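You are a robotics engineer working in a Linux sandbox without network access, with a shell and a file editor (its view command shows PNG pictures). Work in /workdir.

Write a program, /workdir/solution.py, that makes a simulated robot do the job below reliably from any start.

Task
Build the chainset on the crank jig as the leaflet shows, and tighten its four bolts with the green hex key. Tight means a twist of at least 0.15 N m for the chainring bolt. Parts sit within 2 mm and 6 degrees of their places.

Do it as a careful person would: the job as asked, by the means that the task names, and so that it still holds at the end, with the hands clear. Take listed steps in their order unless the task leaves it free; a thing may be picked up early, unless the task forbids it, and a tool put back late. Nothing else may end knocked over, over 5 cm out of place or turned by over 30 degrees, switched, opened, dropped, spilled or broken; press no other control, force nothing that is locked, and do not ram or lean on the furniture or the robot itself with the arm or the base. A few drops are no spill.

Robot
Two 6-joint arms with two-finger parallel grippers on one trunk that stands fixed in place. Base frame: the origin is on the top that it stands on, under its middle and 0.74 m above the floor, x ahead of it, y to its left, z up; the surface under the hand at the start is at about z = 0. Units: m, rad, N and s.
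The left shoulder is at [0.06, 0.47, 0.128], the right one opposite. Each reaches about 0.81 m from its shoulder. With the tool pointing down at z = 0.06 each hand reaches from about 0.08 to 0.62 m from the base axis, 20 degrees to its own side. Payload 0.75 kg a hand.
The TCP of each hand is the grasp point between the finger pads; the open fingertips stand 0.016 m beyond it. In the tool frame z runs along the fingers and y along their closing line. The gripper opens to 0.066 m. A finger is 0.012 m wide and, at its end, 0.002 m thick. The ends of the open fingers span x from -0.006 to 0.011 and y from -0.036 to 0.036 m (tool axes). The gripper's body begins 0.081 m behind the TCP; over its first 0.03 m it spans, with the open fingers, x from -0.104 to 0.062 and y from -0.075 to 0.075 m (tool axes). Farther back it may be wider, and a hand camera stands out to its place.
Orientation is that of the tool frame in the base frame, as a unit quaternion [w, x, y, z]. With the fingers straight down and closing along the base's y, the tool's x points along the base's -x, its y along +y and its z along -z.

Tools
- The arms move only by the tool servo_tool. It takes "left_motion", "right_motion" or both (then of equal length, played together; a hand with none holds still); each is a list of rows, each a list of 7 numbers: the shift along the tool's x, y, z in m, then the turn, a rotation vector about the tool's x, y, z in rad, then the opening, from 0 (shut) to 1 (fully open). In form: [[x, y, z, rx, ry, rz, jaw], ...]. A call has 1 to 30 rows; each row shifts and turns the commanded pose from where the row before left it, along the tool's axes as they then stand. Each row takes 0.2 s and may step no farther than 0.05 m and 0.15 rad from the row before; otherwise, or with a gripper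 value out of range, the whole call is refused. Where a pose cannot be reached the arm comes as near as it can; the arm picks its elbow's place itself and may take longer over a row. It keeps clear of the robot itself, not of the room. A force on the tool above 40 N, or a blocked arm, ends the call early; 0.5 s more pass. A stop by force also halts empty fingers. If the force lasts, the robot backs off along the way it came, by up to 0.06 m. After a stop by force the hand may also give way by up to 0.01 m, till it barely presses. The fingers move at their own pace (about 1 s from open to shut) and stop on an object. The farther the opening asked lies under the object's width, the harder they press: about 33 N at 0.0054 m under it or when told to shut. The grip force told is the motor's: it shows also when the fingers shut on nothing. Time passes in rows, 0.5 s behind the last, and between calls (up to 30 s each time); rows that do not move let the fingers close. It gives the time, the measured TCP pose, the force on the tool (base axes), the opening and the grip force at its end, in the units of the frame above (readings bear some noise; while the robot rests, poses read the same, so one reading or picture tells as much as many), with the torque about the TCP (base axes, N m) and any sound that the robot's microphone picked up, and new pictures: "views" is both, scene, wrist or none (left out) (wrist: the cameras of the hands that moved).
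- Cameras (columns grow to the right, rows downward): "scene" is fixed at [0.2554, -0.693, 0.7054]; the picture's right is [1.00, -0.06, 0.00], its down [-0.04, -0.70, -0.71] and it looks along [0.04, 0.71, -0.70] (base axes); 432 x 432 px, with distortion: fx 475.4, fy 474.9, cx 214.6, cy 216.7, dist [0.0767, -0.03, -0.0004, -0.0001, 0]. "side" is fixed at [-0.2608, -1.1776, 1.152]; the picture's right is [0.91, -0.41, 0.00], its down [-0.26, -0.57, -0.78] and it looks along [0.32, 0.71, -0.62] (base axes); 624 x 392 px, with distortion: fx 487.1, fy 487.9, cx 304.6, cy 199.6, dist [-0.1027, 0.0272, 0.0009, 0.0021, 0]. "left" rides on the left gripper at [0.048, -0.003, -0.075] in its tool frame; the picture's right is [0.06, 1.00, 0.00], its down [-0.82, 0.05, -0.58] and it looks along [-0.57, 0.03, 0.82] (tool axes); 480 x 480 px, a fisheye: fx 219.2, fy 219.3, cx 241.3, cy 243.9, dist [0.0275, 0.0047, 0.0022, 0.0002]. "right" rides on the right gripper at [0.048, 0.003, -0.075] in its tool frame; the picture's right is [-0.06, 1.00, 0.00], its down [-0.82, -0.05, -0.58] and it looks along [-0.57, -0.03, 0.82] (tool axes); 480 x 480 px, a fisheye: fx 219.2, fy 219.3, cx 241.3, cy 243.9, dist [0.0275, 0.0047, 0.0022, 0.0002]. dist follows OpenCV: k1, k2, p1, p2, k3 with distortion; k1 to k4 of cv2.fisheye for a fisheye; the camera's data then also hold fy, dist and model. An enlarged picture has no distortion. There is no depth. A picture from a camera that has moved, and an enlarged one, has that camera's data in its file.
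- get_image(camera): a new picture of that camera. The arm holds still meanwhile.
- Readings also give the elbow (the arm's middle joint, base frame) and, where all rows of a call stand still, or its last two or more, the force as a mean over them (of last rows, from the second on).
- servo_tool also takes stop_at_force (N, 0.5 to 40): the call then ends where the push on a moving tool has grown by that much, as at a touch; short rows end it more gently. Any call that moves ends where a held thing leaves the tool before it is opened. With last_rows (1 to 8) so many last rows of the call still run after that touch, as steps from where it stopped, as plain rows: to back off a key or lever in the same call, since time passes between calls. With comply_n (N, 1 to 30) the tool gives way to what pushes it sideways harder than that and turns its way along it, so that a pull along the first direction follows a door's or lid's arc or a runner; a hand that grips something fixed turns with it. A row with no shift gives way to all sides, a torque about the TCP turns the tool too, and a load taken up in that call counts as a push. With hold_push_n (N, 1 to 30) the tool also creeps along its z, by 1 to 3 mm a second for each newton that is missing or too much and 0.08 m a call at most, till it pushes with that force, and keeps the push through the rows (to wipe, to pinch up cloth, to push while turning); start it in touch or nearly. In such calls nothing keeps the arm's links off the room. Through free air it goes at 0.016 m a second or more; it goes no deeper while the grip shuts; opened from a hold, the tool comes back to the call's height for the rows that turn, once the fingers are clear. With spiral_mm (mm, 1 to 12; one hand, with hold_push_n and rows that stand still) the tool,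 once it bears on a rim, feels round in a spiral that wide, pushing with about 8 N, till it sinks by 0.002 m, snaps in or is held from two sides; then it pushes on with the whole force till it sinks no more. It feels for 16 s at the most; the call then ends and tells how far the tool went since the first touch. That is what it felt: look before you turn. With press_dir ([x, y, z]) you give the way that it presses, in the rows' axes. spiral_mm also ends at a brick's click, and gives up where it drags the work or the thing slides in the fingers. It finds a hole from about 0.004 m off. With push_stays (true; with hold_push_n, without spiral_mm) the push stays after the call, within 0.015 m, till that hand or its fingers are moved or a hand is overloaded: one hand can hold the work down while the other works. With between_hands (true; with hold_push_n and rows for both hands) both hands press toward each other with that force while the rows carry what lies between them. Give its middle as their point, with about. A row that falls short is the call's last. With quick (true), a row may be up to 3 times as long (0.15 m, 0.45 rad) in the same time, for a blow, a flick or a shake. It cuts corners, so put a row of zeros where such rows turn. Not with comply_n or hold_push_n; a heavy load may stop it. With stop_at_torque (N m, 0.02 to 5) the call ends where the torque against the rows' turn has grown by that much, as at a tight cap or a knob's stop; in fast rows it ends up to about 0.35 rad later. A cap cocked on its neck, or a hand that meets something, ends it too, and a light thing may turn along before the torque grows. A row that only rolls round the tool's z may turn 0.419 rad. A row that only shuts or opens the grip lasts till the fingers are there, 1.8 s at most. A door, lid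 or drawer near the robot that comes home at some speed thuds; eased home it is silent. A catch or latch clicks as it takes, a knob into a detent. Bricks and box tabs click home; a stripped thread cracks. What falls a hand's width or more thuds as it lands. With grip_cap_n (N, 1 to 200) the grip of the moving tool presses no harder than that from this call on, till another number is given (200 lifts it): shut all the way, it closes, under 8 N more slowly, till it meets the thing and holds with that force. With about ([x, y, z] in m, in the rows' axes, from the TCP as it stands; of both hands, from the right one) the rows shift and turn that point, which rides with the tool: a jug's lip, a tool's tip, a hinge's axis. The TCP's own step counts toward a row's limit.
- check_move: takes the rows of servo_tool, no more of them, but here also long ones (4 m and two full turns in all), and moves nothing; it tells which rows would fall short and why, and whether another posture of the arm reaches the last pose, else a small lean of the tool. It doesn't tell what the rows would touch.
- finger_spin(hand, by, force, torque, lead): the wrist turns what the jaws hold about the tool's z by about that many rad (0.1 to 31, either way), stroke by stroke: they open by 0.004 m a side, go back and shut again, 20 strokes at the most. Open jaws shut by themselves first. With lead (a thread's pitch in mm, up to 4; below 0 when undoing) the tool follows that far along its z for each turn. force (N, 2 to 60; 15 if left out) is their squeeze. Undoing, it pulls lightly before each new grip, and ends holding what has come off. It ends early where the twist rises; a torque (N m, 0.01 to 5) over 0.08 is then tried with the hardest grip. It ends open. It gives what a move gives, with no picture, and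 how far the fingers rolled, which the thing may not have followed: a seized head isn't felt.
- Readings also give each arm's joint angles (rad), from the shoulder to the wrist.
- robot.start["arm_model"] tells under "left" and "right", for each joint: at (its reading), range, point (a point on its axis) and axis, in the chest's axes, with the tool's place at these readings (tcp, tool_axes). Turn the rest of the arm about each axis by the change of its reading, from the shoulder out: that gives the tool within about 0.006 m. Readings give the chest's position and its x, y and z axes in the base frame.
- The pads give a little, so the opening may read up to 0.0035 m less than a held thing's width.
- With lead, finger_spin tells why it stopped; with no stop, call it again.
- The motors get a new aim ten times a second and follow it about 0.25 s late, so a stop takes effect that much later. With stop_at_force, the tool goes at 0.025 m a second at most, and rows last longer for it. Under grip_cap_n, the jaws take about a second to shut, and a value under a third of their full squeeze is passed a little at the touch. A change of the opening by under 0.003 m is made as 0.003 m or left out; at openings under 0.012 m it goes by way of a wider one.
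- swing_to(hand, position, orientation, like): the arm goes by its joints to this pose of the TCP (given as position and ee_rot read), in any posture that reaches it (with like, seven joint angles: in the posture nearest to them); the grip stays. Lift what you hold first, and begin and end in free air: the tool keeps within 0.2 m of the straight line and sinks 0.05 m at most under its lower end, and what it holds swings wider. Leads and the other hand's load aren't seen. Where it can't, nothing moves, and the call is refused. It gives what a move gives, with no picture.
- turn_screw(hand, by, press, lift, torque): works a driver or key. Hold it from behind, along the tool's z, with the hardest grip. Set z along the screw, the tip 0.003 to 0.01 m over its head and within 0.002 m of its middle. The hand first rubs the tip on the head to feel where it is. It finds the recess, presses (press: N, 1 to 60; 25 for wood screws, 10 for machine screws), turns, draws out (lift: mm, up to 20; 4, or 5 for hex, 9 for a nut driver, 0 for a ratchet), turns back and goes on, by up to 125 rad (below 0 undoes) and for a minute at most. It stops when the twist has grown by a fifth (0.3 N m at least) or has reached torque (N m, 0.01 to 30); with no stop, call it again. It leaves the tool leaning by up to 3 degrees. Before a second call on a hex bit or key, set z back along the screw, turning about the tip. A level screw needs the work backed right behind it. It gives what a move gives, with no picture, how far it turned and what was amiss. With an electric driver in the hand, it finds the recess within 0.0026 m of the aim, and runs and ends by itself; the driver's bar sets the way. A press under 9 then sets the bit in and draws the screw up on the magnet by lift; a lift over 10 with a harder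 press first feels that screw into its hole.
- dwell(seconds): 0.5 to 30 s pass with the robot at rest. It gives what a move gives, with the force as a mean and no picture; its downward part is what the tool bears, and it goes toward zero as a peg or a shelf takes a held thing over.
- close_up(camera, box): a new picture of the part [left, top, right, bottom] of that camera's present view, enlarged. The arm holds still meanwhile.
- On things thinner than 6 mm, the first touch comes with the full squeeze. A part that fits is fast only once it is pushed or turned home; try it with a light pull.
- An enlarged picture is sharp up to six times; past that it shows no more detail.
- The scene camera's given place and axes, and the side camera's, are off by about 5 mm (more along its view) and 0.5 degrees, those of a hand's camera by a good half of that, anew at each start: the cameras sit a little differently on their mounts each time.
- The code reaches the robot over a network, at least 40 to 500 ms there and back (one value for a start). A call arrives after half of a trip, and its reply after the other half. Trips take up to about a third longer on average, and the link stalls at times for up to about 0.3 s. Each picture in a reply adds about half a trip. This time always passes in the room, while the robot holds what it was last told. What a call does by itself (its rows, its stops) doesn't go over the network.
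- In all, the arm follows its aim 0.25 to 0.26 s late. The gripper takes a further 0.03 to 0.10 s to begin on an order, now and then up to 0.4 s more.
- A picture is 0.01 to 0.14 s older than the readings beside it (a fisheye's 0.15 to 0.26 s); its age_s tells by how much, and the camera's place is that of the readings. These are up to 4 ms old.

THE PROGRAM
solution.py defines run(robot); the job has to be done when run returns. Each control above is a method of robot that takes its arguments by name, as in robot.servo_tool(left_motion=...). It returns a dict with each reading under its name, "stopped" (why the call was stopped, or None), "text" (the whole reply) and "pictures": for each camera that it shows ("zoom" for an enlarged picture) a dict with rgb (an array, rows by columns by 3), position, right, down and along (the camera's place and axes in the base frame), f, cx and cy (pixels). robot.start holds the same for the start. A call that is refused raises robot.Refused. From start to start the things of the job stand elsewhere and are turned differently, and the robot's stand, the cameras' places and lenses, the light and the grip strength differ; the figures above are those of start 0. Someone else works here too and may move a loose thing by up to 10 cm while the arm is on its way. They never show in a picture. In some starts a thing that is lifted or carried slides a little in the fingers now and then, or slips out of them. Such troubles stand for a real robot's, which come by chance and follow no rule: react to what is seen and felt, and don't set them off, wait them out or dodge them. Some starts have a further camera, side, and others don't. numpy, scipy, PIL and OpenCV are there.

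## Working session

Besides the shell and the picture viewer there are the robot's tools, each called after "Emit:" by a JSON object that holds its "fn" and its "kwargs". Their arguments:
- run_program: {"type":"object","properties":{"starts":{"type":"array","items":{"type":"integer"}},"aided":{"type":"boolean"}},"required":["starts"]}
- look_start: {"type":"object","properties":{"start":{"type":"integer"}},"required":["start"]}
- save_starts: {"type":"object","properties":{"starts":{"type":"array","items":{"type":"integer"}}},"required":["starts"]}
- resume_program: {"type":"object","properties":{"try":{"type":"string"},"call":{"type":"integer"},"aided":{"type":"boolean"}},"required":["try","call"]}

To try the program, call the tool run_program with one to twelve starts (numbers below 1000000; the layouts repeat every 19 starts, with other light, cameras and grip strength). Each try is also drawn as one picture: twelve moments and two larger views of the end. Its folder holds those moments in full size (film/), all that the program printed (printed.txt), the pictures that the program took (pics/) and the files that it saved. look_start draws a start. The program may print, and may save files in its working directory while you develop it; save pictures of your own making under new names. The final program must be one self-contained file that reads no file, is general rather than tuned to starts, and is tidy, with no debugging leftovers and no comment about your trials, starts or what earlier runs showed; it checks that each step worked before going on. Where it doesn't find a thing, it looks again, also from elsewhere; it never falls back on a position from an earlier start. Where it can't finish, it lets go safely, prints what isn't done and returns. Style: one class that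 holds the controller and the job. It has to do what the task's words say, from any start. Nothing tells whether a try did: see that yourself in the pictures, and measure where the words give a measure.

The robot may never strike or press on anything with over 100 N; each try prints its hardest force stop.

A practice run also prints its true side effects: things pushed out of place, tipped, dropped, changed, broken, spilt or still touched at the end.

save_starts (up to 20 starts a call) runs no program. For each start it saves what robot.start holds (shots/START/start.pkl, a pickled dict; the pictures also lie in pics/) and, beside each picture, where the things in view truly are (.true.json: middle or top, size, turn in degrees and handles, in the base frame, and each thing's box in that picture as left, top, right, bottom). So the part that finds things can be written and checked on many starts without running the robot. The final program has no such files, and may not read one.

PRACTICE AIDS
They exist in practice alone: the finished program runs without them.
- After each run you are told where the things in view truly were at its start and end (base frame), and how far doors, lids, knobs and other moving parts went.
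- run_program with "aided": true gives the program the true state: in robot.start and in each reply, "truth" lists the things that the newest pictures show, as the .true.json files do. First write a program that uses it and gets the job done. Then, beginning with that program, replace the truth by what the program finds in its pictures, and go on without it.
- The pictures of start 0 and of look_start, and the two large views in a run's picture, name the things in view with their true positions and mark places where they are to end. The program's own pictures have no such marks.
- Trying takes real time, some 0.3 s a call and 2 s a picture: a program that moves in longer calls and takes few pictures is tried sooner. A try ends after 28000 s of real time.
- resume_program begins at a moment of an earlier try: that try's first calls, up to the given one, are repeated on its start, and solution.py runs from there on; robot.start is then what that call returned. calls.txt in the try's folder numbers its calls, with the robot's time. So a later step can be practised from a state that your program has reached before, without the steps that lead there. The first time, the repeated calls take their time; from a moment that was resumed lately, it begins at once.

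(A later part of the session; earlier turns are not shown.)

```bash
cd /workdir; cat src/a_geom.py src/b_parts.py
```

```text
import functools
import itertools
from types import SimpleNamespace as Record

import cv2
import numpy as np
from scipy.linalg import block_diag
from scipy.spatial import ConvexHull
from scipy.spatial.distance import cdist
from scipy.spatial.transform import Rotation

# Lengths are in millimetres and angles in radians; a pose is a 4 x 4 matrix.
DEG = np.pi / 180
EX, EY, EZ = np.eye(3)


# ---------------------------------------------------------------- poses

def frame(shift=(0, 0, 0), turn=(0, 0, 0)):
    pose = np.eye(4)
    pose[:3, :3] = cv2.Rodrigues(np.array(turn, float))[0]
    pose[:3, 3] = shift
    return pose


def at(x=0.0, y=0.0, z=0.0, yaw=0.0):
    return frame((x, y, z), (0, 0, yaw))


def about(point, yaw):
    """A turn about the z axis through a point."""
    return at(*point, yaw) @ frame(np.negative(point))


def nudge(six):
    return frame(six[:3], six[3:])


def six_of(pose):
    return np.r_[pose[:3, 3], Rotation.from_matrix(pose[:3, :3]).as_rotvec()]


def inv(pose):
    back = np.eye(4)
    back[:3, :3] = pose[:3, :3].T
    back[:3, 3] = -pose[:3, :3].T @ pose[:3, 3]
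    return back


def apply(pose, points):
    return np.asarray(points) @ pose[:3, :3].T + pose[:3, 3]


def norm(v, axis=-1):
    return np.linalg.norm(v, axis=axis)


def unit(v):
    return v / (norm(v)[..., None] + 1e-12)


def wrap(angle, period=2 * np.pi):
    return (angle + period / 2) % period - period / 2


def apart(a, b, lever):
    """How far two poses differ, their turn counting as it moves the end of a lever."""
    return norm(six_of(inv(a) @ b) * np.repeat([1, lever], 3))


def bearing(vector):
    return np.arctan2(vector[1], vector[0])


def polar(radius, angle):
    return np.stack([radius * np.cos(angle), radius * np.sin(angle)], -1)


# ---------------------------------------------------------------- shapes

def circle(radius, centre=(0, 0), hole=False, corners=48):
    outline = polar(radius, np.linspace(0, 2 * np.pi, corners, endpoint=False)) + centre
    return outline[::-1] if hole else outline


def oblong(x0, x1, y0, y1):
    return np.array([[x0, y0], [x1, y0], [x1, y1], [x0, y1]], float)


def rounded(x0, x1, y0, y1, radius):
    corners = oblong(x0 + radius, x1 - radius, y0 + radius, y1 - radius)
    return np.vstack([c + polar(radius, (k - 2 + np.linspace(0, 1, 7)) * np.pi / 2) for k, c in enumerate(corners)])


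def mirrored(half):
    """An outline that is alike on both sides of the x axis, from its upper corners."""
    return np.vstack([np.multiply(half, (1, -1)), half[::-1]])


def turned(outline, angle):
    return np.asarray(outline, float) @ at(yaw=angle)[:2, :2].T


def prism(outlines, z0, z1, edges='top foot side', pitch=1.5, fillet=0.0, weight=1.0):
    """A solid between two heights; holes run clockwise. `edges` names those that pictures show."""
    corners = np.vstack(outlines)
    low, high = corners.min(0) - 0.5, corners.max(0) + 0.5
    cell = max(0.05, (high - low).max() / 1200)
    mask = np.zeros(np.ceil((high - low) / cell).astype(int)[::-1] + 1, np.uint8)
    cv2.fillPoly(mask, [np.round((o - low) / cell * 16).astype(np.int32) for o in outlines], 1, shift=4)
    return Record(outlines=outlines, low=np.r_[low, z0], high=np.r_[high, z1], cell=cell, mask=mask,
                  edges=edges.split(), pitch=pitch, fillet=fillet, weight=weight)


def inside(solid, points):
    cells = np.rint((points[..., :2] - solid.low[:2]) / solid.cell).astype(int)
    rows, cols = solid.mask.shape
    hit = solid.mask[np.clip(cells[..., 1], 0, rows - 1), np.clip(cells[..., 0], 0, cols - 1)] > 0
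    return hit & (points[..., 2] >= solid.low[2]) & (points[..., 2] <= solid.high[2])


def shape(solids, hulls=(), streaks=()):
    """A part made of prisms, and of convex hulls that only hide things; light glints along z at its `streaks`.

    A sample of its level edges holds: point, tangent, a probe just outside, weight,
    which way its flat face looks (+1 or -1), the wall's height, and the fillet.
    """
    rows = [np.zeros((0, 13))]
    for solid in solids:
        wall = solid.high[2] - solid.low[2] if {'top', 'foot'} <= set(solid.edges) else 1e9
        for outline in solid.outlines:
            steps = np.roll(outline, -1, 0) - outline
            run = np.r_[0, np.cumsum(norm(steps))]
            count = max(16, int(run[-1] / solid.pitch))
            along = (np.arange(count) + 0.5) * run[-1] / count
            k = np.searchsorted(run, along) - 1
            tangent = np.c_[unit(steps[k]), np.zeros(count)]
            flat = np.c_[outline[k], np.zeros(count)] + tangent * (along - run[k])[:, None]
            outward = np.cross(tangent, EZ) * max(0.2, 1.5 * solid.cell)
            for name, z, up in (('top', solid.high[2], 1), ('foot', solid.low[2], -1)):
                if name in solid.edges:
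                    points = flat + z * EZ
                    buried = np.any([inside(other, points + outward - 0.1 * up * EZ) for other in solids], 0)
                    traits = np.tile([solid.weight, up, wall, solid.fillet], (count, 1))
                    rows.append(np.c_[points, tangent, points + outward + 0.15 * EZ, traits][~buried])
    return Record(solids=solids, samples=np.vstack(rows), hulls=[ConvexHull(h).equations for h in hulls],
                  streaks=np.reshape(streaks, (-1, 3)))


def wires(segments, pitch=1.0):
    """A part that is only straight edges."""
    rows = []
    for a, b in np.array(segments, float):
        count = int(norm(b - a) / pitch)
        points = a + (b - a) * ((np.arange(count) + 0.5) / count)[:, None]
        rows.append(np.c_[points, np.tile(unit(b - a), (count, 1)), points, np.tile([1, 0, 1e9, 0], (count, 1))])
    return Record(solids=[], samples=np.vstack(rows), hulls=[])


def edge_samples(part, eye, focal):
    """The edges that the part shows toward `eye`: point, tangent, probe and weight."""
    samples = part.samples[:, :10].copy()
    up, wall, fillet = part.samples[:, 10:].T
    outward, sight = np.cross(samples[:, 3:6], EZ), eye - samples[:, :3]
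    frontal, overhead = np.sum(outward * sight, 1), up * sight[:, 2]
    contour = frontal * overhead < 0
    tangential = unit(np.c_[np.abs(overhead), np.abs(frontal)]) - 1
    samples[:, :3] += fillet[:, None] * (tangential[:, :1] * outward + (tangential[:, 1] * up)[:, None] * EZ)
    breadth = wall * (np.abs(frontal) + 1e-6) * focal / np.sum(sight ** 2, 1)
    narrow = (frontal > 0) & (breadth < 3.5)
    samples[narrow, 2] -= (up * wall)[narrow] / 2
    samples[narrow, 9] /= 1 + 0.5 * breadth[narrow] ** 2
    samples[(frontal > 0) & ~narrow, 9] *= 0.6
    rows = [samples[contour | (~narrow & (fillet < 0.6))]]
    for solid in part.solids:
        if 'side' not in solid.edges:
            continue
        low, high = solid.low[2] + solid.fillet, solid.high[2] - solid.fillet
        count = max(2, int((high - low) / solid.pitch))
        heights = low + (np.arange(count) + 0.5) / count * (high - low)
        for outline in solid.outlines:
            steps = unit(np.roll(outline, -1, 0) - outline)
            normals = np.c_[steps[:, 1], -steps[:, 0]]
            facing = np.sum(normals * (eye[:2] - outline), 1) > 0
            for k in np.flatnonzero(facing != np.roll(facing, 1)):
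                points = np.c_[np.tile(outline[k], (count, 1)), heights]
                offset = np.r_[unit(normals[k] + normals[k - 1]), 0] * max(0.25, 2 * solid.cell)
                rows.append(np.c_[points, np.tile(EZ, (count, 1)), points + offset, np.full(count, solid.weight)])
    return np.vstack(rows)


def blocked(part, eye, points):
    """Which points the part hides from `eye`; all in the part's frame."""
    rays = points - eye
    rays[np.abs(rays) < 1e-9] = 1e-9
    hidden = np.zeros(len(points), bool)
    for solid in part.solids:
        a, b = (solid.low - eye) / rays, (solid.high - eye) / rays
        enter, leave = np.maximum(np.minimum(a, b).max(1), 0), np.minimum(np.maximum(a, b).min(1), 1)
        k = np.flatnonzero((enter < leave) & ~hidden)
        if len(k):
            t = enter[k, None] + (leave - enter)[k, None] * np.linspace(0.01, 0.99, 14)
            hidden[k] = inside(solid, eye + t[..., None] * rays[k, None]).any(1)
    for planes in part.hulls:
        rate = rays @ planes[:, :3].T + 1e-12
        t = -(planes[:, :3] @ eye + planes[:, 3]) / rate
        hidden |= np.where(rate < 0, t, 0).max(1) < np.where(rate > 0, t, 1).min(1).clip(max=1)
    return hidden


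# ---------------------------------------------------------------- the kit

POST_ANGLES = np.array([45, 135, 225, 315]) * DEG
POSTS = polar(38.0, POST_ANGLES)
CRANK_LENGTH, POST_TOP, SPIDER_TOP = 165.0, 33.0, 16.0
BOARD_TOP, BORE = 12.0, 5.3
BOLT_HEAD, BOLT_SHANK, BOLT_RADIUS = 8.0, 10.0, 6.5
KEY_LENGTH, KEY_HANDLE = 103.0, 19.0
RIMS = {'guard': (61.8, 81.0), 'big': (59.0, 74.7), 'small': (45.5, 58.6)}
LARGE, ROUND = ('crank', *RIMS), ('spacer', 'bolt')
RIM_SPOTS = {'guard': (-20, 0, 20), 'big': (-20, 0, 20), 'small': (-90 / 7, 0, 90 / 7)}

# Places on the board: x runs along it from the guard's end, y toward the leaflet.
JIG_HUB = at(-35, -75, 38)
STANDS = {'crank': at(-75, 100, 20), 'guard': at(-265, 70, 24), 'big': at(225, 75, 24), 'small': at(-225, -96, 24)}
PEGS = [at(195 + 36 * k, -62, 20) for k in range(4)]
KEY_STAND = at(345, -10, 12)
KEY_BLOCK_TOP = 46.8
RACK = np.array([249, -125, 24])
# Heights over the crank's foot; a bolt stands at its own before it is turned, and at BOLT_HOME when it is down.
STACK = {'guard': 16.0, 'big': 23.0, 'spacer': 26.0, 'small': 31.0, 'bolt': 31.0}
BOLT_HOME, PITCH = 24.2, 1.25


def board_shape():
    rack = [oblong(181.3, 316.7, -136.7, -113.3)] + [circle(4.1, (195 + 36 * k, -125), True) for k in range(4)]
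    solids = [prism([oblong(-369.4, 369.4, -159.4, 159.4)], 0, BOARD_TOP, pitch=5, fillet=1.0),
              prism(rack, BOARD_TOP, 23.8),
              prism([oblong(-15.9, 15.9, -15.9, 15.9) + KEY_STAND[:2, 3]], BOARD_TOP, KEY_BLOCK_TOP),
              prism([oblong(-74.85, 154.85, -119.85, -30.15)], BOARD_TOP, 25.5, 'top foot', 3, fillet=0.7)]
    for name, offset, half in (('small', 24.35, 51), ('guard', 34.05, 71), ('big', 31.4, 65.7)):
        solids += [prism([oblong(-half, half, y - 2.8, y + 2.8) + STANDS[name][:2, 3]], BOARD_TOP, 23.6, pitch=3,
                         weight=0.5) for y in (-offset, offset)]
    solids += [prism([oblong(x - 4.5, x + 4.5, -24.8, 24.8) + STANDS['crank'][:2, 3]], BOARD_TOP, 19.8, pitch=3,
                     weight=0.5) for x in (40.1, 135.1)]
    for peg in PEGS:
        solids += [prism([circle(7.18, peg[:2, 3])], BOARD_TOP, 20, weight=0.5),
                   prism([circle(3.62, peg[:2, 3])], 20, 22.7, 'top side', weight=0.3)]
    for x, shoulder in ((0, 14.7), (CRANK_LENGTH, 11.75)):
        centre = JIG_HUB[:2, 3] + (x, 0)
        solids += [prism([circle(shoulder, centre)], 25.5, 37.9), prism([circle(6.85, centre)], 37.9, 49.6, pitch=1),
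                   prism([circle(4.83, centre)], 49.6, 52, 'top', 1)]
    return shape(solids)


def crank_shape():
    pedal = (CRANK_LENGTH, 0)
    solids = [prism([circle(16.6), circle(7.13, hole=True)], 0, 21.1),
              prism([circle(16.6), circle(8.13, hole=True)], 21.1, 21.8, 'top', 1),
              prism([circle(13.3, pedal), circle(7.13, pedal, True)], 0, 12.9),
              prism([mirrored([(12, 12.26), (155, 7.64)])], 1, 11, 'top foot', 3, weight=0.6),
              prism([mirrored([(12, 10.9), (155, 6.3)])], 11, 12, 'top', 3, weight=0.6)]
    for angle, post in zip(POST_ANGLES, POSTS):
        solids += [prism([turned(mirrored([(10, 10.3), (42.6, 8.05), (45.8, 4.9)]), angle)], 8.1, 15.3, 'top foot',
                         weight=0.4),
                   prism([turned(mirrored([(10, 9.4), (42.6, 7.15), (44.9, 4.9)]), angle)], 15.3, SPIDER_TOP, 'top',
                         weight=0.4),
                   prism([circle(4.98, post)], SPIDER_TOP, POST_TOP - 0.5, 'foot side', 1),
                   prism([circle(4.4, post), circle(3.4, post, True)], POST_TOP - 0.5, POST_TOP, 'top', 0.5)]
    return shape(solids)


def ring_shape(rim, inner, boss=0.0):
    solids = [prism([rim, circle(inner, hole=True, corners=120)], 0, 3, 'top foot', 2)]
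    lug = mirrored([(29.5, 4.9), (33.1, 9.5), (inner + 2, 9.5)])
    for angle, post in zip(POST_ANGLES, POSTS):
        solids.append(prism([turned(lug, angle), circle(BORE, post, True)], 0, 3, 'top foot', 0.8))
        if boss:
            solids.append(prism([circle(7.85, post), circle(BORE, post, True)], 3, 3 + boss, 'top', 0.8))
    return shape(solids)


def bolt_shape():
    top = BOLT_SHANK + BOLT_HEAD
    return shape([prism([circle(2.75)], 0, 1.3, 'foot', 0.5, weight=0.7),
                  prism([circle(3.9)], 1.3, BOLT_SHANK, 'foot side', 0.5, fillet=0.6, weight=0.3),
                  prism([circle(BOLT_RADIUS)], BOLT_SHANK, top - 4, 'foot side', 0.5),
                  prism([circle(BOLT_RADIUS), circle(4.5, hole=True)], top - 4, top, 'top side', 0.5, fillet=0.65),
                  prism([circle(5.2), circle(3.65, hole=True)], top - 4, top, 'top', 0.5)],
                 streaks=[(*spot, z) for spot in circle(BOLT_RADIUS, corners=120) for z in np.arange(11, 17.5, 0.8)])


def toothed(count, root, tip):
    along = np.array([0, 0.17, 0.27, 0.43, 0.57, 0.73, 0.83])
    rise = np.array([0, 0.13, 0.37, 1, 1, 0.37, 0.13])
    angles = (np.arange(count)[:, None] + along).ravel() * 2 * np.pi / count
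    return polar(np.tile(root + rise * (tip - root), count), angles)


SHAPES = {
    'board': board_shape(),
    'crank': crank_shape(),
    'guard': ring_shape(circle(80.96, corners=120), 61.7, boss=4),
    'big': ring_shape(toothed(36, 68.88, 75.05), 58.95),
    'small': ring_shape(toothed(28, 52.8, 58.85), 45.5),
    'spacer': shape([prism([circle(8.25), circle(BORE, hole=True)], 0.3, 4.5, 'foot side', 0.7, weight=0.4),
                     prism([circle(8.15), circle(5.8, hole=True)], 4.5, 5, 'top', 0.7)]),
    'bolt': bolt_shape(),
    'key': shape([prism([circle(3.44, corners=6)], 0, 6, 'foot side', 0.25, fillet=0.2),
                  prism([circle(3.44, corners=6)], 6, KEY_LENGTH - KEY_HANDLE, 'side'),
                  prism([rounded(-7.9, 7.9, -34.8, 34.8, 4.5)], KEY_LENGTH - KEY_HANDLE, KEY_LENGTH, fillet=4.5)]),
    'mast': shape([prism([circle(60)], 0, 75, ''), prism([circle(38)], 75, 600, '')]),
    'foot': shape([prism([circle(radius)], 0, top, '') for radius, top in ((105, 25), (75, 80), (55, 170))]),
}
MIDDLES = {'crank': (50, 0, 6), **dict.fromkeys(RIMS, (0, 0, 1.5)), 'spacer': (0, 0, 2.5), 'bolt': (0, 0, 11),
           'key': (0, 0, 60)}
# How each part can rest on a level surface, and the yaws (in degrees) that tell its looks apart.
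RESTS = {'crank': [(at(-50), range(0, 360, 4))],
         **dict.fromkeys(RIMS, [(at(), range(0, 90, 5))]),
         'spacer': [(frame((0, 0, 8.25 * np.sin(tilt * DEG)), EY * tilt * DEG), range(0, 360, 15 if tilt else 360))
                    for tilt in (0, 30, 60, 90)],
         'bolt': [(frame((-11, 0, BOLT_RADIUS), EY * np.pi / 2), range(0, 360, 10)),
                  (frame((-10.4, 0, 2.8), EY * 71 * DEG), range(0, 360, 10)), (frame(18 * EZ, EX * np.pi), [0])],
         'key': [(frame((-60, 0, 3.2), EY * 87 * DEG), range(0, 360, 4))]}


def kind_of(name):
    return name.rstrip('0123456789')


def seats_of(kind, post=None):
    """The poses, alike by the part's symmetry, in which it belongs, each with a cost."""
    if kind not in STACK:
        return [(JIG_HUB if kind == 'crank' else KEY_STAND, 0)]
    if post is None:
        return [(JIG_HUB @ at(z=STACK[kind], yaw=k * np.pi / 2), 0.3 * bool(k)) for k in range(4)]
    return [(JIG_HUB @ at(*POSTS[post], STACK[kind], yaw * DEG), 0) for yaw in range(0, 360, 10)]


def holds(kind, pose):
    """Where a part at this pose can be pinched: point, closing direction, width, depths of the tips, and cost."""
    if kind in ROUND:
        upright = abs(pose[2, 2]) > 0.93
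        ways = [polar(1, a * DEG) for a in range(0, 180, 15)] if upright else [np.cross(EZ, pose[:3, 2])]
        if kind == 'spacer':
            return [(apply(pose, MIDDLES[kind]), way, 16.5, (3.3, 2.3), 0) for way in ways]
        found = [(apply(pose, (0, 0, BOLT_SHANK + up)), way, 13, (5, 3.5), cost)
                 for up, cost in ((4, 0), (0.5, 1.2))[:1 if upright else 2] for way in ways]
        return found + ([] if upright else [(apply(pose, (0, 0, 9)) + aside * unit(ways[0]), pose[:3, 2], 18, (4, 2),
                                             1.5 + abs(aside) / 4) for aside in (0, 2.5, -2.5)])
    if kind == 'crank':
        found = [((x, 0, 6), EY, 22.5, (8, 5.5), abs(x - 56) / 30) for x in (56, 70, 85)]
    else:
        inner, outer = RIMS[kind]
        found = [((*polar((inner + outer) / 2, a * DEG), 1.5), (*polar(1, a * DEG), 0), outer - inner, (4, 2), 0.6)
                 for a in np.ravel(np.arange(0, 360, 90)[:, None] + RIM_SPOTS[kind])]
        if kind != 'small':
            found += [((*polar(45, a), 1.5), (*polar(1, a + np.pi / 2), 0), 19, (4, 2), 0) for a in POST_ANGLES]
    return [(apply(pose, point), pose[:3, :3] @ closing, *rest) for point, closing, *rest in found]


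def grip_of(kind, pose, tool):
    """A part's pose in the tool's frame; a round part is taken as turned with its x axis away from the wrist."""
    if kind == 'spacer' and pose[:3, 2] @ tool[:3, 2] > 0:
        pose = pose @ frame(5 * EZ, EX * np.pi)
    if kind in ROUND:
        pose = pose @ at(yaw=bearing((inv(pose) @ tool)[:2, :3] @ (0.1, 0, 1)))
    return inv(tool) @ pose
```

```bash
cd /workdir; cat src/d_arm.py src/e_core.py
```

```text
# ---------------------------------------------------------------- arms

SHOULDER = {'left': np.array([60.0, 470.0, 128.0]), 'right': np.array([60.0, -470.0, 128.0])}
MIRROR = {'left': np.array([-1, 1, 1, -1, 1, -1]), 'right': np.ones(6)}
FULL_OPENING, ELBOW_LEFTMOST = 66.0, 490.0
UPPER_ARM, FOREARM, HAND = (59.55, 300.0), 300.0, 199.7
JOINT_LOW = np.array([-3.054, -1.815, 0.20, -3.054, -1.832, -3.054])
JOINT_HIGH = np.array([3.054, 1.221, 3.106, 3.054, 2.199, 3.054])
JOINT_AXES = np.array([EZ, EY, EY, EX, EY, EX])
LINKS = [np.eye(4), frame((UPPER_ARM[0], 0, UPPER_ARM[1]), (0, -np.pi / 2, 0)), at(FOREARM), np.eye(4), np.eye(4),
         frame((HAND, 0, 0), (0, np.pi / 2, 0))]


def chain(side, joints):
    """The frames that the six joints turn, and the tool's."""
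    pose, frames = frame(SHOULDER[side]), []
    for axis, angle, link in zip(JOINT_AXES, joints, LINKS):
        frames.append(pose @ frame(turn=axis * angle))
        pose = frames[-1] @ link
    return frames + [pose]


def forward(side, joints):
    return chain(side, joints)[-1]


def jacobian(side, joints):
    """Shift of the TCP and turn of the tool (base axes) for each joint."""
    *frames, tool = chain(side, joints)
    axes = np.array([f[:3, :3] @ axis for f, axis in zip(frames, JOINT_AXES)])
    return np.c_[np.cross(axes, tool[:3, 3] - np.array(frames)[:, :3, 3]), axes].T


def backward(side, tool):
    """Joint angles (elbow up, wrist bent down) for a tool pose, or None where it is too far."""
    wrist = tool[:3, 3] - HAND * tool[:3, 2] - SHOULDER[side]
    upper, span = np.hypot(*UPPER_ARM), norm(wrist)
    if not 120 < span < upper + FOREARM:
        return None
    slant = np.arctan2(*UPPER_ARM)
    lift = np.arccos((upper ** 2 + span ** 2 - FOREARM ** 2) / (2 * upper * span))
    bend = np.pi - np.arccos((upper ** 2 + FOREARM ** 2 - span ** 2) / (2 * upper * FOREARM))
    joints = [np.arctan2(wrist[1], wrist[0]), np.arccos(wrist[2] / span) - lift - slant, bend + slant]
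    forearm = frame(turn=EZ * joints[0]) @ frame(turn=EY * (joints[1] + joints[2] - np.pi / 2))
    m = forearm[:3, :3].T @ tool[:3, :3] @ LINKS[-1][:3, :3].T
    return np.array(joints + [np.arctan2(m[1, 0], -m[2, 0]), np.arccos(np.clip(m[0, 0], -1, 1)),
                              np.arctan2(m[0, 1], m[0, 2])])


def elbow_reach(joints):
    return UPPER_ARM[0] * np.cos(joints[1]) + UPPER_ARM[1] * np.sin(joints[1])


def leeway(side, joints):
    """How far the joints stay from their ends and from a stretched elbow or wrist (negative: out of reach)."""
    if joints is None:
        return -1.0
    elbow = SHOULDER[side][1] + np.sin(joints[0]) * elbow_reach(joints)
    return min((joints - JOINT_LOW).min(), (JOINT_HIGH - joints).min(), joints[2] - 0.4, joints[4] - 0.2,
               (ELBOW_LEFTMOST - elbow) / 100)


def passable(path):
    return all(joints is not None for joints in path)


def lead(joints, way):
    """How far the motors' aims lie from joints that are moving each way: by their friction, and by their sag."""
    lever = elbow_reach(joints) + 0.5 * FOREARM * np.sin(joints[1] + joints[2])
    return 1e-3 * (np.array([2.4, 8.2 + 0.0385 * lever, 7.3, 3.4, 3.8, 3.5]) * way - [0, 6.2 + 0.0535 * lever, 6, 0, 0, 0])


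def hand_pose(point, heading, lean=0.0):
    """Tool pose at a point: its camera faces along `heading`, and its wrist leans that way by `lean`."""
    return at(*point, heading) @ frame(turn=(0, np.pi + lean, 0))


def adjoint(pose):
    """Carries a small shift and turn out of a frame that has this pose."""
    turn = pose[:3, :3]
    return np.block([[turn, np.cross(pose[:3, 3], turn.T).T], [np.zeros((3, 3)), turn]])


def read_pose(reply, side):
    w, *vector = reply[side + '_ee_rot']
    return frame(np.array(reply[side + '_position']) * 1000, Rotation.from_quat([*vector, w]).as_rotvec())


def read_joints(reply, side):
    """The joint readings, sharpened by the finer reading of the tool's place."""
    joints = np.delete(reply[side + '_joint angles'], 2) * MIRROR[side]
    read, reckoned = read_pose(reply, side), forward(side, joints)
    miss = np.r_[read[:3, 3] - reckoned[:3, 3], six_of(read @ inv(reckoned))[3:]]
    trust = np.repeat([1 / 0.1, 1 / 0.001], 3)
    rows = np.vstack([jacobian(side, joints) * trust[:, None], np.eye(6) / 0.0006])
    return joints + np.linalg.lstsq(rows, np.r_[miss * trust, np.zeros(6)], rcond=None)[0]


# ---------------------------------------------------------------- hands (in the tool's frame)

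TIP_Z, TIP_MIDDLE, TIP_HALF = 15.55, 3.2, 4.96
PADS = at(TIP_MIDDLE, 0, TIP_Z - 3)
HAND_BOXES = [((-22, 24), (-76, 76), (-105, -79)), ((-110, -30), (-24, 24), (-140, -88)),
              ((-32, 32), (-35, 35), (-225, -105)), ((24, 63), (-12, 12), (-88, -63))]
HAND_POINTS = np.vstack([list(itertools.product(*(np.linspace(*span, int(np.ptp(span) / 18) + 2) for span in box)))
                         for box in HAND_BOXES])
# The leans (in degrees) at which a part may be pinched, each with a cost.
LEANS = {**dict.fromkeys(LARGE, {0: 0, 15: 0.4, -15: 0.4, 25: 0.6, 35: 0.9, -30: 0.9}),
         'spacer': {30: 0, 35: 0.1, 38: 0.2, 20: 0.25, 10: 0.5, 0: 0.75, -45: 1, -55: 1, 50: 1.2},
         'bolt': {0: 0, 15: 0.1, -15: 0.1, 30: 0.2, -45: 0.2, -38: 0.3, -30: 0.5, 45: 1, 54: 1}}


def finger_section(back):
    """The spans in x and y of a finger, so far behind its tip; y counts from the half opening."""
    return ((TIP_MIDDLE - TIP_HALF - 0.345 * back, TIP_MIDDLE + TIP_HALF + 0.189 * back),
            (0.096 * back - 0.09, 1.5 + 0.465 * back))


def both_fingers(points, opening):
    return [(np.array(points) + EY * opening / 2) * (1, side, 1) for side in (1, -1)]


@functools.lru_cache(64)
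def finger_points(opening):
    points = [(x, y, TIP_Z - back) for back in (0, 2, 5, 9, 14, 20, 27, 35, 44, 54, 65, 78)
              for x, y in itertools.product(*(np.linspace(*span, n) for span, n in zip(finger_section(back), (5, 3))))]
    return np.vstack(both_fingers(points + list(itertools.product([31], (5, 17, 29), (-44, -60))), opening))


def finger_outline(opening):
    """The fingers' edges that their own camera sees against the bench."""
    ((far, near), (inner, outer)), ((far_up, near_up), (inner_up, outer_up)) = finger_section(0), finger_section(34)
    edges = [((far + 0.5, inner, TIP_Z), (near - 0.5, inner, TIP_Z)), ((far, inner, TIP_Z), (far_up, inner_up, TIP_Z - 34)),
             ((near, outer, TIP_Z), (near_up, outer_up, TIP_Z - 34))]
    return Record(name='fingers', shape=wires(np.vstack(both_fingers(edges, opening)), 0.7), pose=np.eye(4))


def finger_shade(opening, pad=0.8):
    """What the hand hides from a camera."""
    wedge = [(x, y, TIP_Z - back) for back in (-pad, 72)
             for x, y in itertools.product(*(np.add(span, (-pad, pad)) for span in finger_section(back)))]
    wedge += list(itertools.product((-27, 22), (7, 34), [-80]))
    knuckle = [(x, y, z) for x, z in ((19, -36), (30, -45), (32, -54), (29, -62), (19, -64)) for y in (4, 30)]
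    hulls = both_fingers(wedge, opening) + both_fingers(knuckle, opening)
    hulls += [list(itertools.product(*box)) for box in HAND_BOXES[:3]]
    return Record(name='hand', shape=shape([], hulls), pose=np.eye(4))


def pinch_pose(point, heading, lean, depth):
    """The tool's pose with the middle of its pads at a point and the lowest corner of its tips `depth` below."""
    back = max(0.3, (depth - TIP_HALF * abs(np.sin(lean))) / np.cos(lean))
    aside = np.sign(lean) * max(0.0, TIP_HALF - (depth - back * np.cos(lean)) / max(abs(np.sin(lean)), 1e-6))
    return hand_pose(point, heading, lean) @ at(aside - TIP_MIDDLE, 0, back - TIP_Z)


def way_out(tool):
    """The way that open fingers leave what lies between them."""
    return EZ if abs(tool[2, 1]) < 0.7 else -tool[:3, 2]


def hands_apart(tool, other):
    points = np.vstack([HAND_POINTS, finger_points(30)[::3]])
    return cdist(apply(tool, points), apply(other, points)).min()


def pinches(kind, pose, from_top=False):
    """The ways to take a part at this pose: the tool's pose, the width between the fingers, and a cost.

    The key is taken by an end of its handle or, `from_top`, in line with its shaft.
    """
    if kind == 'key' and from_top:
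        return [(pose @ at(z=KEY_LENGTH - 3, yaw=yaw * DEG) @ frame(turn=EX * np.pi), 16, 0) for yaw in (90, -90)]
    if kind == 'key':
        return [(pose @ at(yaw=end) @ at(0, 26, KEY_LENGTH - KEY_HANDLE / 2, slant * DEG) @ frame(turn=EX * np.pi / 2)
                 @ at(yaw=np.pi * (slant > 0)) @ at(-TIP_MIDDLE, 0, 4.5 - TIP_Z), KEY_HANDLE, abs(slant) / 100)
                for end, slant in itertools.product((0, np.pi), range(-90, 91, 10)) if abs(slant) >= 20]
    found = []
    for point, closing, width, depths, extra in holds(kind, pose):
        for flip, (lean, cost), depth in itertools.product((1, -1), LEANS[kind].items(), depths):
            tool = pinch_pose(point, bearing(closing) + flip * np.pi / 2, lean * DEG, depth)
            unseen = kind in LARGE and (inv(tool) @ pose)[0, 3] < -15
            found.append((tool, width, extra + cost + 0.4 * (depths[0] - depth) + 2 * unseen))
    return found


# ---------------------------------------------------------------- room on the bench

MAP_CORNER, MAP_SIZE = np.array([-700, -600]), np.array([1400, 1100])
LEAFLET_FOOT, LEAFLET_HALF = 172, 330


def terrain(pieces):
    """Heights of all that stands on the bench, a cell to the millimetre, widened by each of several margins."""
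    x, y = (np.arange(size) + corner for size, corner in zip(MAP_SIZE, MAP_CORNER))
    heights = np.outer(np.clip(2.2 * (y - LEAFLET_FOOT), 0, 280), np.abs(x) < LEAFLET_HALF).astype(np.float32)
    patches = []
    for p in pieces:
        for solid in p.shape.solids:
            rings = [[apply(p.pose, np.c_[o, np.full(len(o), z)]) for o in solid.outlines]
                     for z in (solid.low[2], solid.high[2])]
            corners = np.vstack(rings[0] + rings[1])
            flat = abs(p.pose[2, 2]) > 0.9
            outlines = rings[1] if flat else [cv2.convexHull(corners[:, :2].astype(np.float32))[:, 0]]
            patches.append((corners[:, 2].max(), [o[:, :2] for o in outlines]))
    drawn = np.zeros_like(heights)
    for top, outlines in sorted(patches, key=lambda patch: patch[0]):
        cv2.fillPoly(drawn, [np.rint((o - MAP_CORNER) * 16).astype(np.int32) for o in outlines], float(top), shift=4)
    heights = np.maximum(heights, drawn)
    return {margin: (cv2.erode if margin < 0 else cv2.dilate)(
        heights, cv2.getStructuringElement(cv2.MORPH_ELLIPSE, (2 * abs(margin) + 1,) * 2)) for margin in (-3, 0, 2, 4, 10)}


def height_at(heights, points):
    cells = np.clip(np.rint(np.asarray(points)[..., :2] - MAP_CORNER).astype(int), 0, MAP_SIZE - 1)
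    return heights[cells[..., 1], cells[..., 0]]


def draped(heights, grid):
    return np.dstack([grid[..., :2], height_at(heights, grid)])


def headroom(heights, points):
    return (points[:, 2] - height_at(heights, points)).min()


def crowding(ground, tool, fingers):
    """A cost for how near the hand comes to other things; infinite where it would do more than brush them."""
    body, points = headroom(ground[10], apply(tool, HAND_POINTS)), apply(tool, fingers)
    if body < 5 or min(headroom(ground[-3], points), headroom(ground[0], points[fingers[:, 2] == TIP_Z])) < -0.5:
        return np.inf
    return max(0, 15 - body) / 10 + sum(cost for margin, cost in ((0, 6), (2, 1.5), (4, 0.5))
                                        if headroom(ground[margin], points) < -0.5)


# ---------------------------------------------------------------- the robot's ways

# How far a joint lands from where it is sent.
SCATTER = np.array([1.2, 3.0, 2.5, 2.2, 2.5, 2.2]) * 1e-3
# Likely errors: of the board's place, then for each arm of its foot, its joint readings and its camera's mount.
ARM_ERRORS = np.r_[1.5, 1.5, 2, [0.004] * 3, 0.012, 0.02, 0.025, 0.04, 0.045, 0.045, [3] * 3, [0.006] * 3]
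ERRORS = np.r_[9, 9, 3, 0.003, 0.003, 0.014, ARM_ERRORS, ARM_ERRORS]
SLACK = np.diag(np.repeat([0.5, 0.003], 3) ** 2)
GRIP_DOUBT = np.diag([1.2, 0.7, 1.2, 0.025, 0.04, 0.025]) ** 2
CREEP = np.diag([0.3, 0.2, 0.3, 0.004, 0.01, 0.004]) ** 2
SLIP = np.diag([4, 1, 4, 0.04, 0.25, 0.04]) ** 2
SURE = 0.35
SHOULDER_ONLY = np.eye(6)[1]
PARKED = {'left': hand_pose((380, 390, 220), 0), 'right': hand_pose((340, -400, 240), 0)}

# For each kind of part: the points at which it is threaded on, how deep, from what heights it may be let fall home,
# how closely it is aimed (level, height, tilt, yaw), how far from its seat (level, height) it may seem once it is
# there, by what share a picture may err about its distance, and how much of its outline a picture has to show.
FITS = {'crank': Record(bores=[(0, 0, 0), (CRANK_LENGTH, 0, 0)], entry=13, drops=(0, 3), aim=(0.9, 2, 0.014, 0.008),
                        off=(2, 2.3), fuzz=0.006, sure=SURE),
        **{kind: Record(bores=np.c_[POSTS, np.zeros(4)], entry=POST_TOP - STACK[kind], drops=drops,
                        aim=(0.6, 1.5, 0.02, 0.008), off=(1.7, high), fuzz=0.003, sure=SURE)
           for kind, drops, high in (('guard', (0, 3, 6), 2.3), ('big', (0, 2, 4), 2.3), ('small', (0, 0.7), 1.4))},
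        'spacer': Record(bores=[(0, 0, 0)], entry=7, drops=(0, 1, 2.5), aim=(0.6, 1.5, 0.035, 0.1),
                         off=(3, 4.5), fuzz=0.012, sure=SURE),
        'bolt': Record(bores=[(0, 0, 0)], entry=2, drops=(0,), aim=(0.6, 1.5, 0.035, 0.1),
                       off=(2.5, 9), fuzz=0.07, sure=0.26),
        'key': Record(bores=[(0, 0, 0)], entry=35, drops=(0,), aim=(0.6, 1.5, 0.025, 0.1),
                      off=(4, 6), fuzz=0.012, sure=SURE)}
ORDER = [('crank', None), ('guard', None), ('big', None), ('spacer0', 1), ('spacer1', 2), ('spacer2', 0), ('spacer3', 3),
         ('small', None)]
BOLTS = {f'bolt{post}': post for post in (0, 2, 3, 1)}
TIGHT = 0.48


class ChainsetBuilder:
    """Both arms, what is known of the bench (in the board's frame), and the job.

    A step that goes amiss raises RuntimeError; `persist` then clears the hands and takes it up again.
    """

    def __init__(self, robot):
        self.robot = robot
        self.arms = {}
        for k, side in enumerate(SHOULDER):
            lens, read = view_of(robot.start['pictures'][side]), read_pose(robot.start, side)
            self.arms[side] = Record(side=side, slot=np.arange(18) + 6 + 18 * k, lens=lens, mount=inv(read) @ lens.read,
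                                     command=read, jaw=FULL_OPENING, droop=np.zeros(6), lag=np.zeros(6),
                                     trim=np.eye(4), blur=SLACK, held=None, grip=None, doubt=GRIP_DOUBT, watching=False)
        self.note(robot.start)
        self.base = np.eye(4)
        self.errors, self.error_cov = np.zeros(len(ERRORS)), np.diag(ERRORS ** 2)
        self.sightings = []
        self.places = {'board': np.eye(4), **STANDS, 'key': KEY_STAND, **{f'spacer{k}': PEGS[k] for k in range(4)}}
        self.lost, self.seated = {}, set()

    # ------------------------------------------------------------ where the hands truly are

    def note(self, reply):
        for side, arm in self.arms.items():
            arm.joints = read_joints(reply, side)
            arm.opening = reply[side + '_opening'] * 1000
            arm.torque = reply[side + '_moment'][2]
        return reply

    def other(self, arm):
        return self.arms['left' if arm.side == 'right' else 'right']

    def holder(self, name):
        return next((arm for arm in self.arms.values() if arm.held == name), None)

    def foot(self, arm):
        """The arm's frame at its shoulder."""
        return nudge(self.errors[:6]) @ self.base @ frame(SHOULDER[arm.side]) @ nudge(self.errors[arm.slot[:6]])

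    def eye(self, arm):
        """The camera's pose in the tool's frame."""
        return arm.mount @ nudge(self.errors[arm.slot[12:]])

    def links(self, arm, joints):
        root = self.foot(arm) @ frame(-SHOULDER[arm.side])
        return [root @ link for link in chain(arm.side, joints + self.errors[arm.slot[6:12]])]

    def tool(self, arm, joints=None):
        return self.links(arm, arm.joints if joints is None else joints)[-1] @ arm.trim

    def joints_for(self, arm, tool):
        """The joint readings at which the tool truly has this pose, or None."""
        joints = backward(arm.side, frame(SHOULDER[arm.side]) @ inv(self.foot(arm)) @ tool @ inv(arm.trim))
        return None if joints is None else wrap(joints - self.errors[arm.slot[6:12]])

    def foresee(self, arm, joints):
        """The camera's pose at these readings (with None: in the tool's frame), and how the errors move it."""
        camera, slopes = self.eye(arm), np.zeros((6, len(ERRORS)))
        slopes[:, arm.slot[12:]] = np.eye(6)
        if joints is not None:
            *links, tool = self.links(arm, joints)
            camera = tool @ camera
            slopes[:, :6] = adjoint(inv(camera))
            slopes[:, arm.slot[:6]] = adjoint(inv(camera) @ self.foot(arm))
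            for column, link, axis in zip(arm.slot[6:12], inv(camera) @ np.array(links), JOINT_AXES):
                slopes[:, column] = np.r_[np.cross(link[:3, 3], link[:3, :3] @ axis), link[:3, :3] @ axis]
        return camera, slopes

    def learn(self, arm, joints, guess, prior, found, slack):
        """Adds what a picture told of the camera's pose, and finds the errors that explain all pictures best."""
        step, noise = evidence(found, prior)
        scale = np.linalg.inv(np.linalg.cholesky(noise + slack))
        alike = [s for s in self.sightings if s.arm is arm and joints is not None and s.joints is not None
                 and np.abs(s.joints - joints).max() < 0.05]
        self.sightings = [s for s in self.sightings if not any(s is other for other in alike[1:])]
        self.sightings.append(Record(arm=arm, joints=joints, pose=guess @ inv(nudge(step)), scale=scale))
        for _ in range(3 if len(self.sightings) < 20 else 1):
            normal, pull = np.diag(ERRORS ** -2.0), -self.errors / ERRORS ** 2
            for sighting in self.sightings:
                camera, slopes = self.foresee(sighting.arm, sighting.joints)
                miss, rows = sighting.scale @ six_of(inv(camera) @ sighting.pose), sighting.scale @ slopes
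                doubt = miss @ np.linalg.solve(np.eye(6) + rows @ self.error_cov @ rows.T, miss)
                normal += rows.T @ rows / (1 + doubt / 25)
                pull += rows.T @ miss / (1 + doubt / 25)
            self.error_cov = np.linalg.inv(normal)
            self.errors = self.errors + self.error_cov @ pull
```

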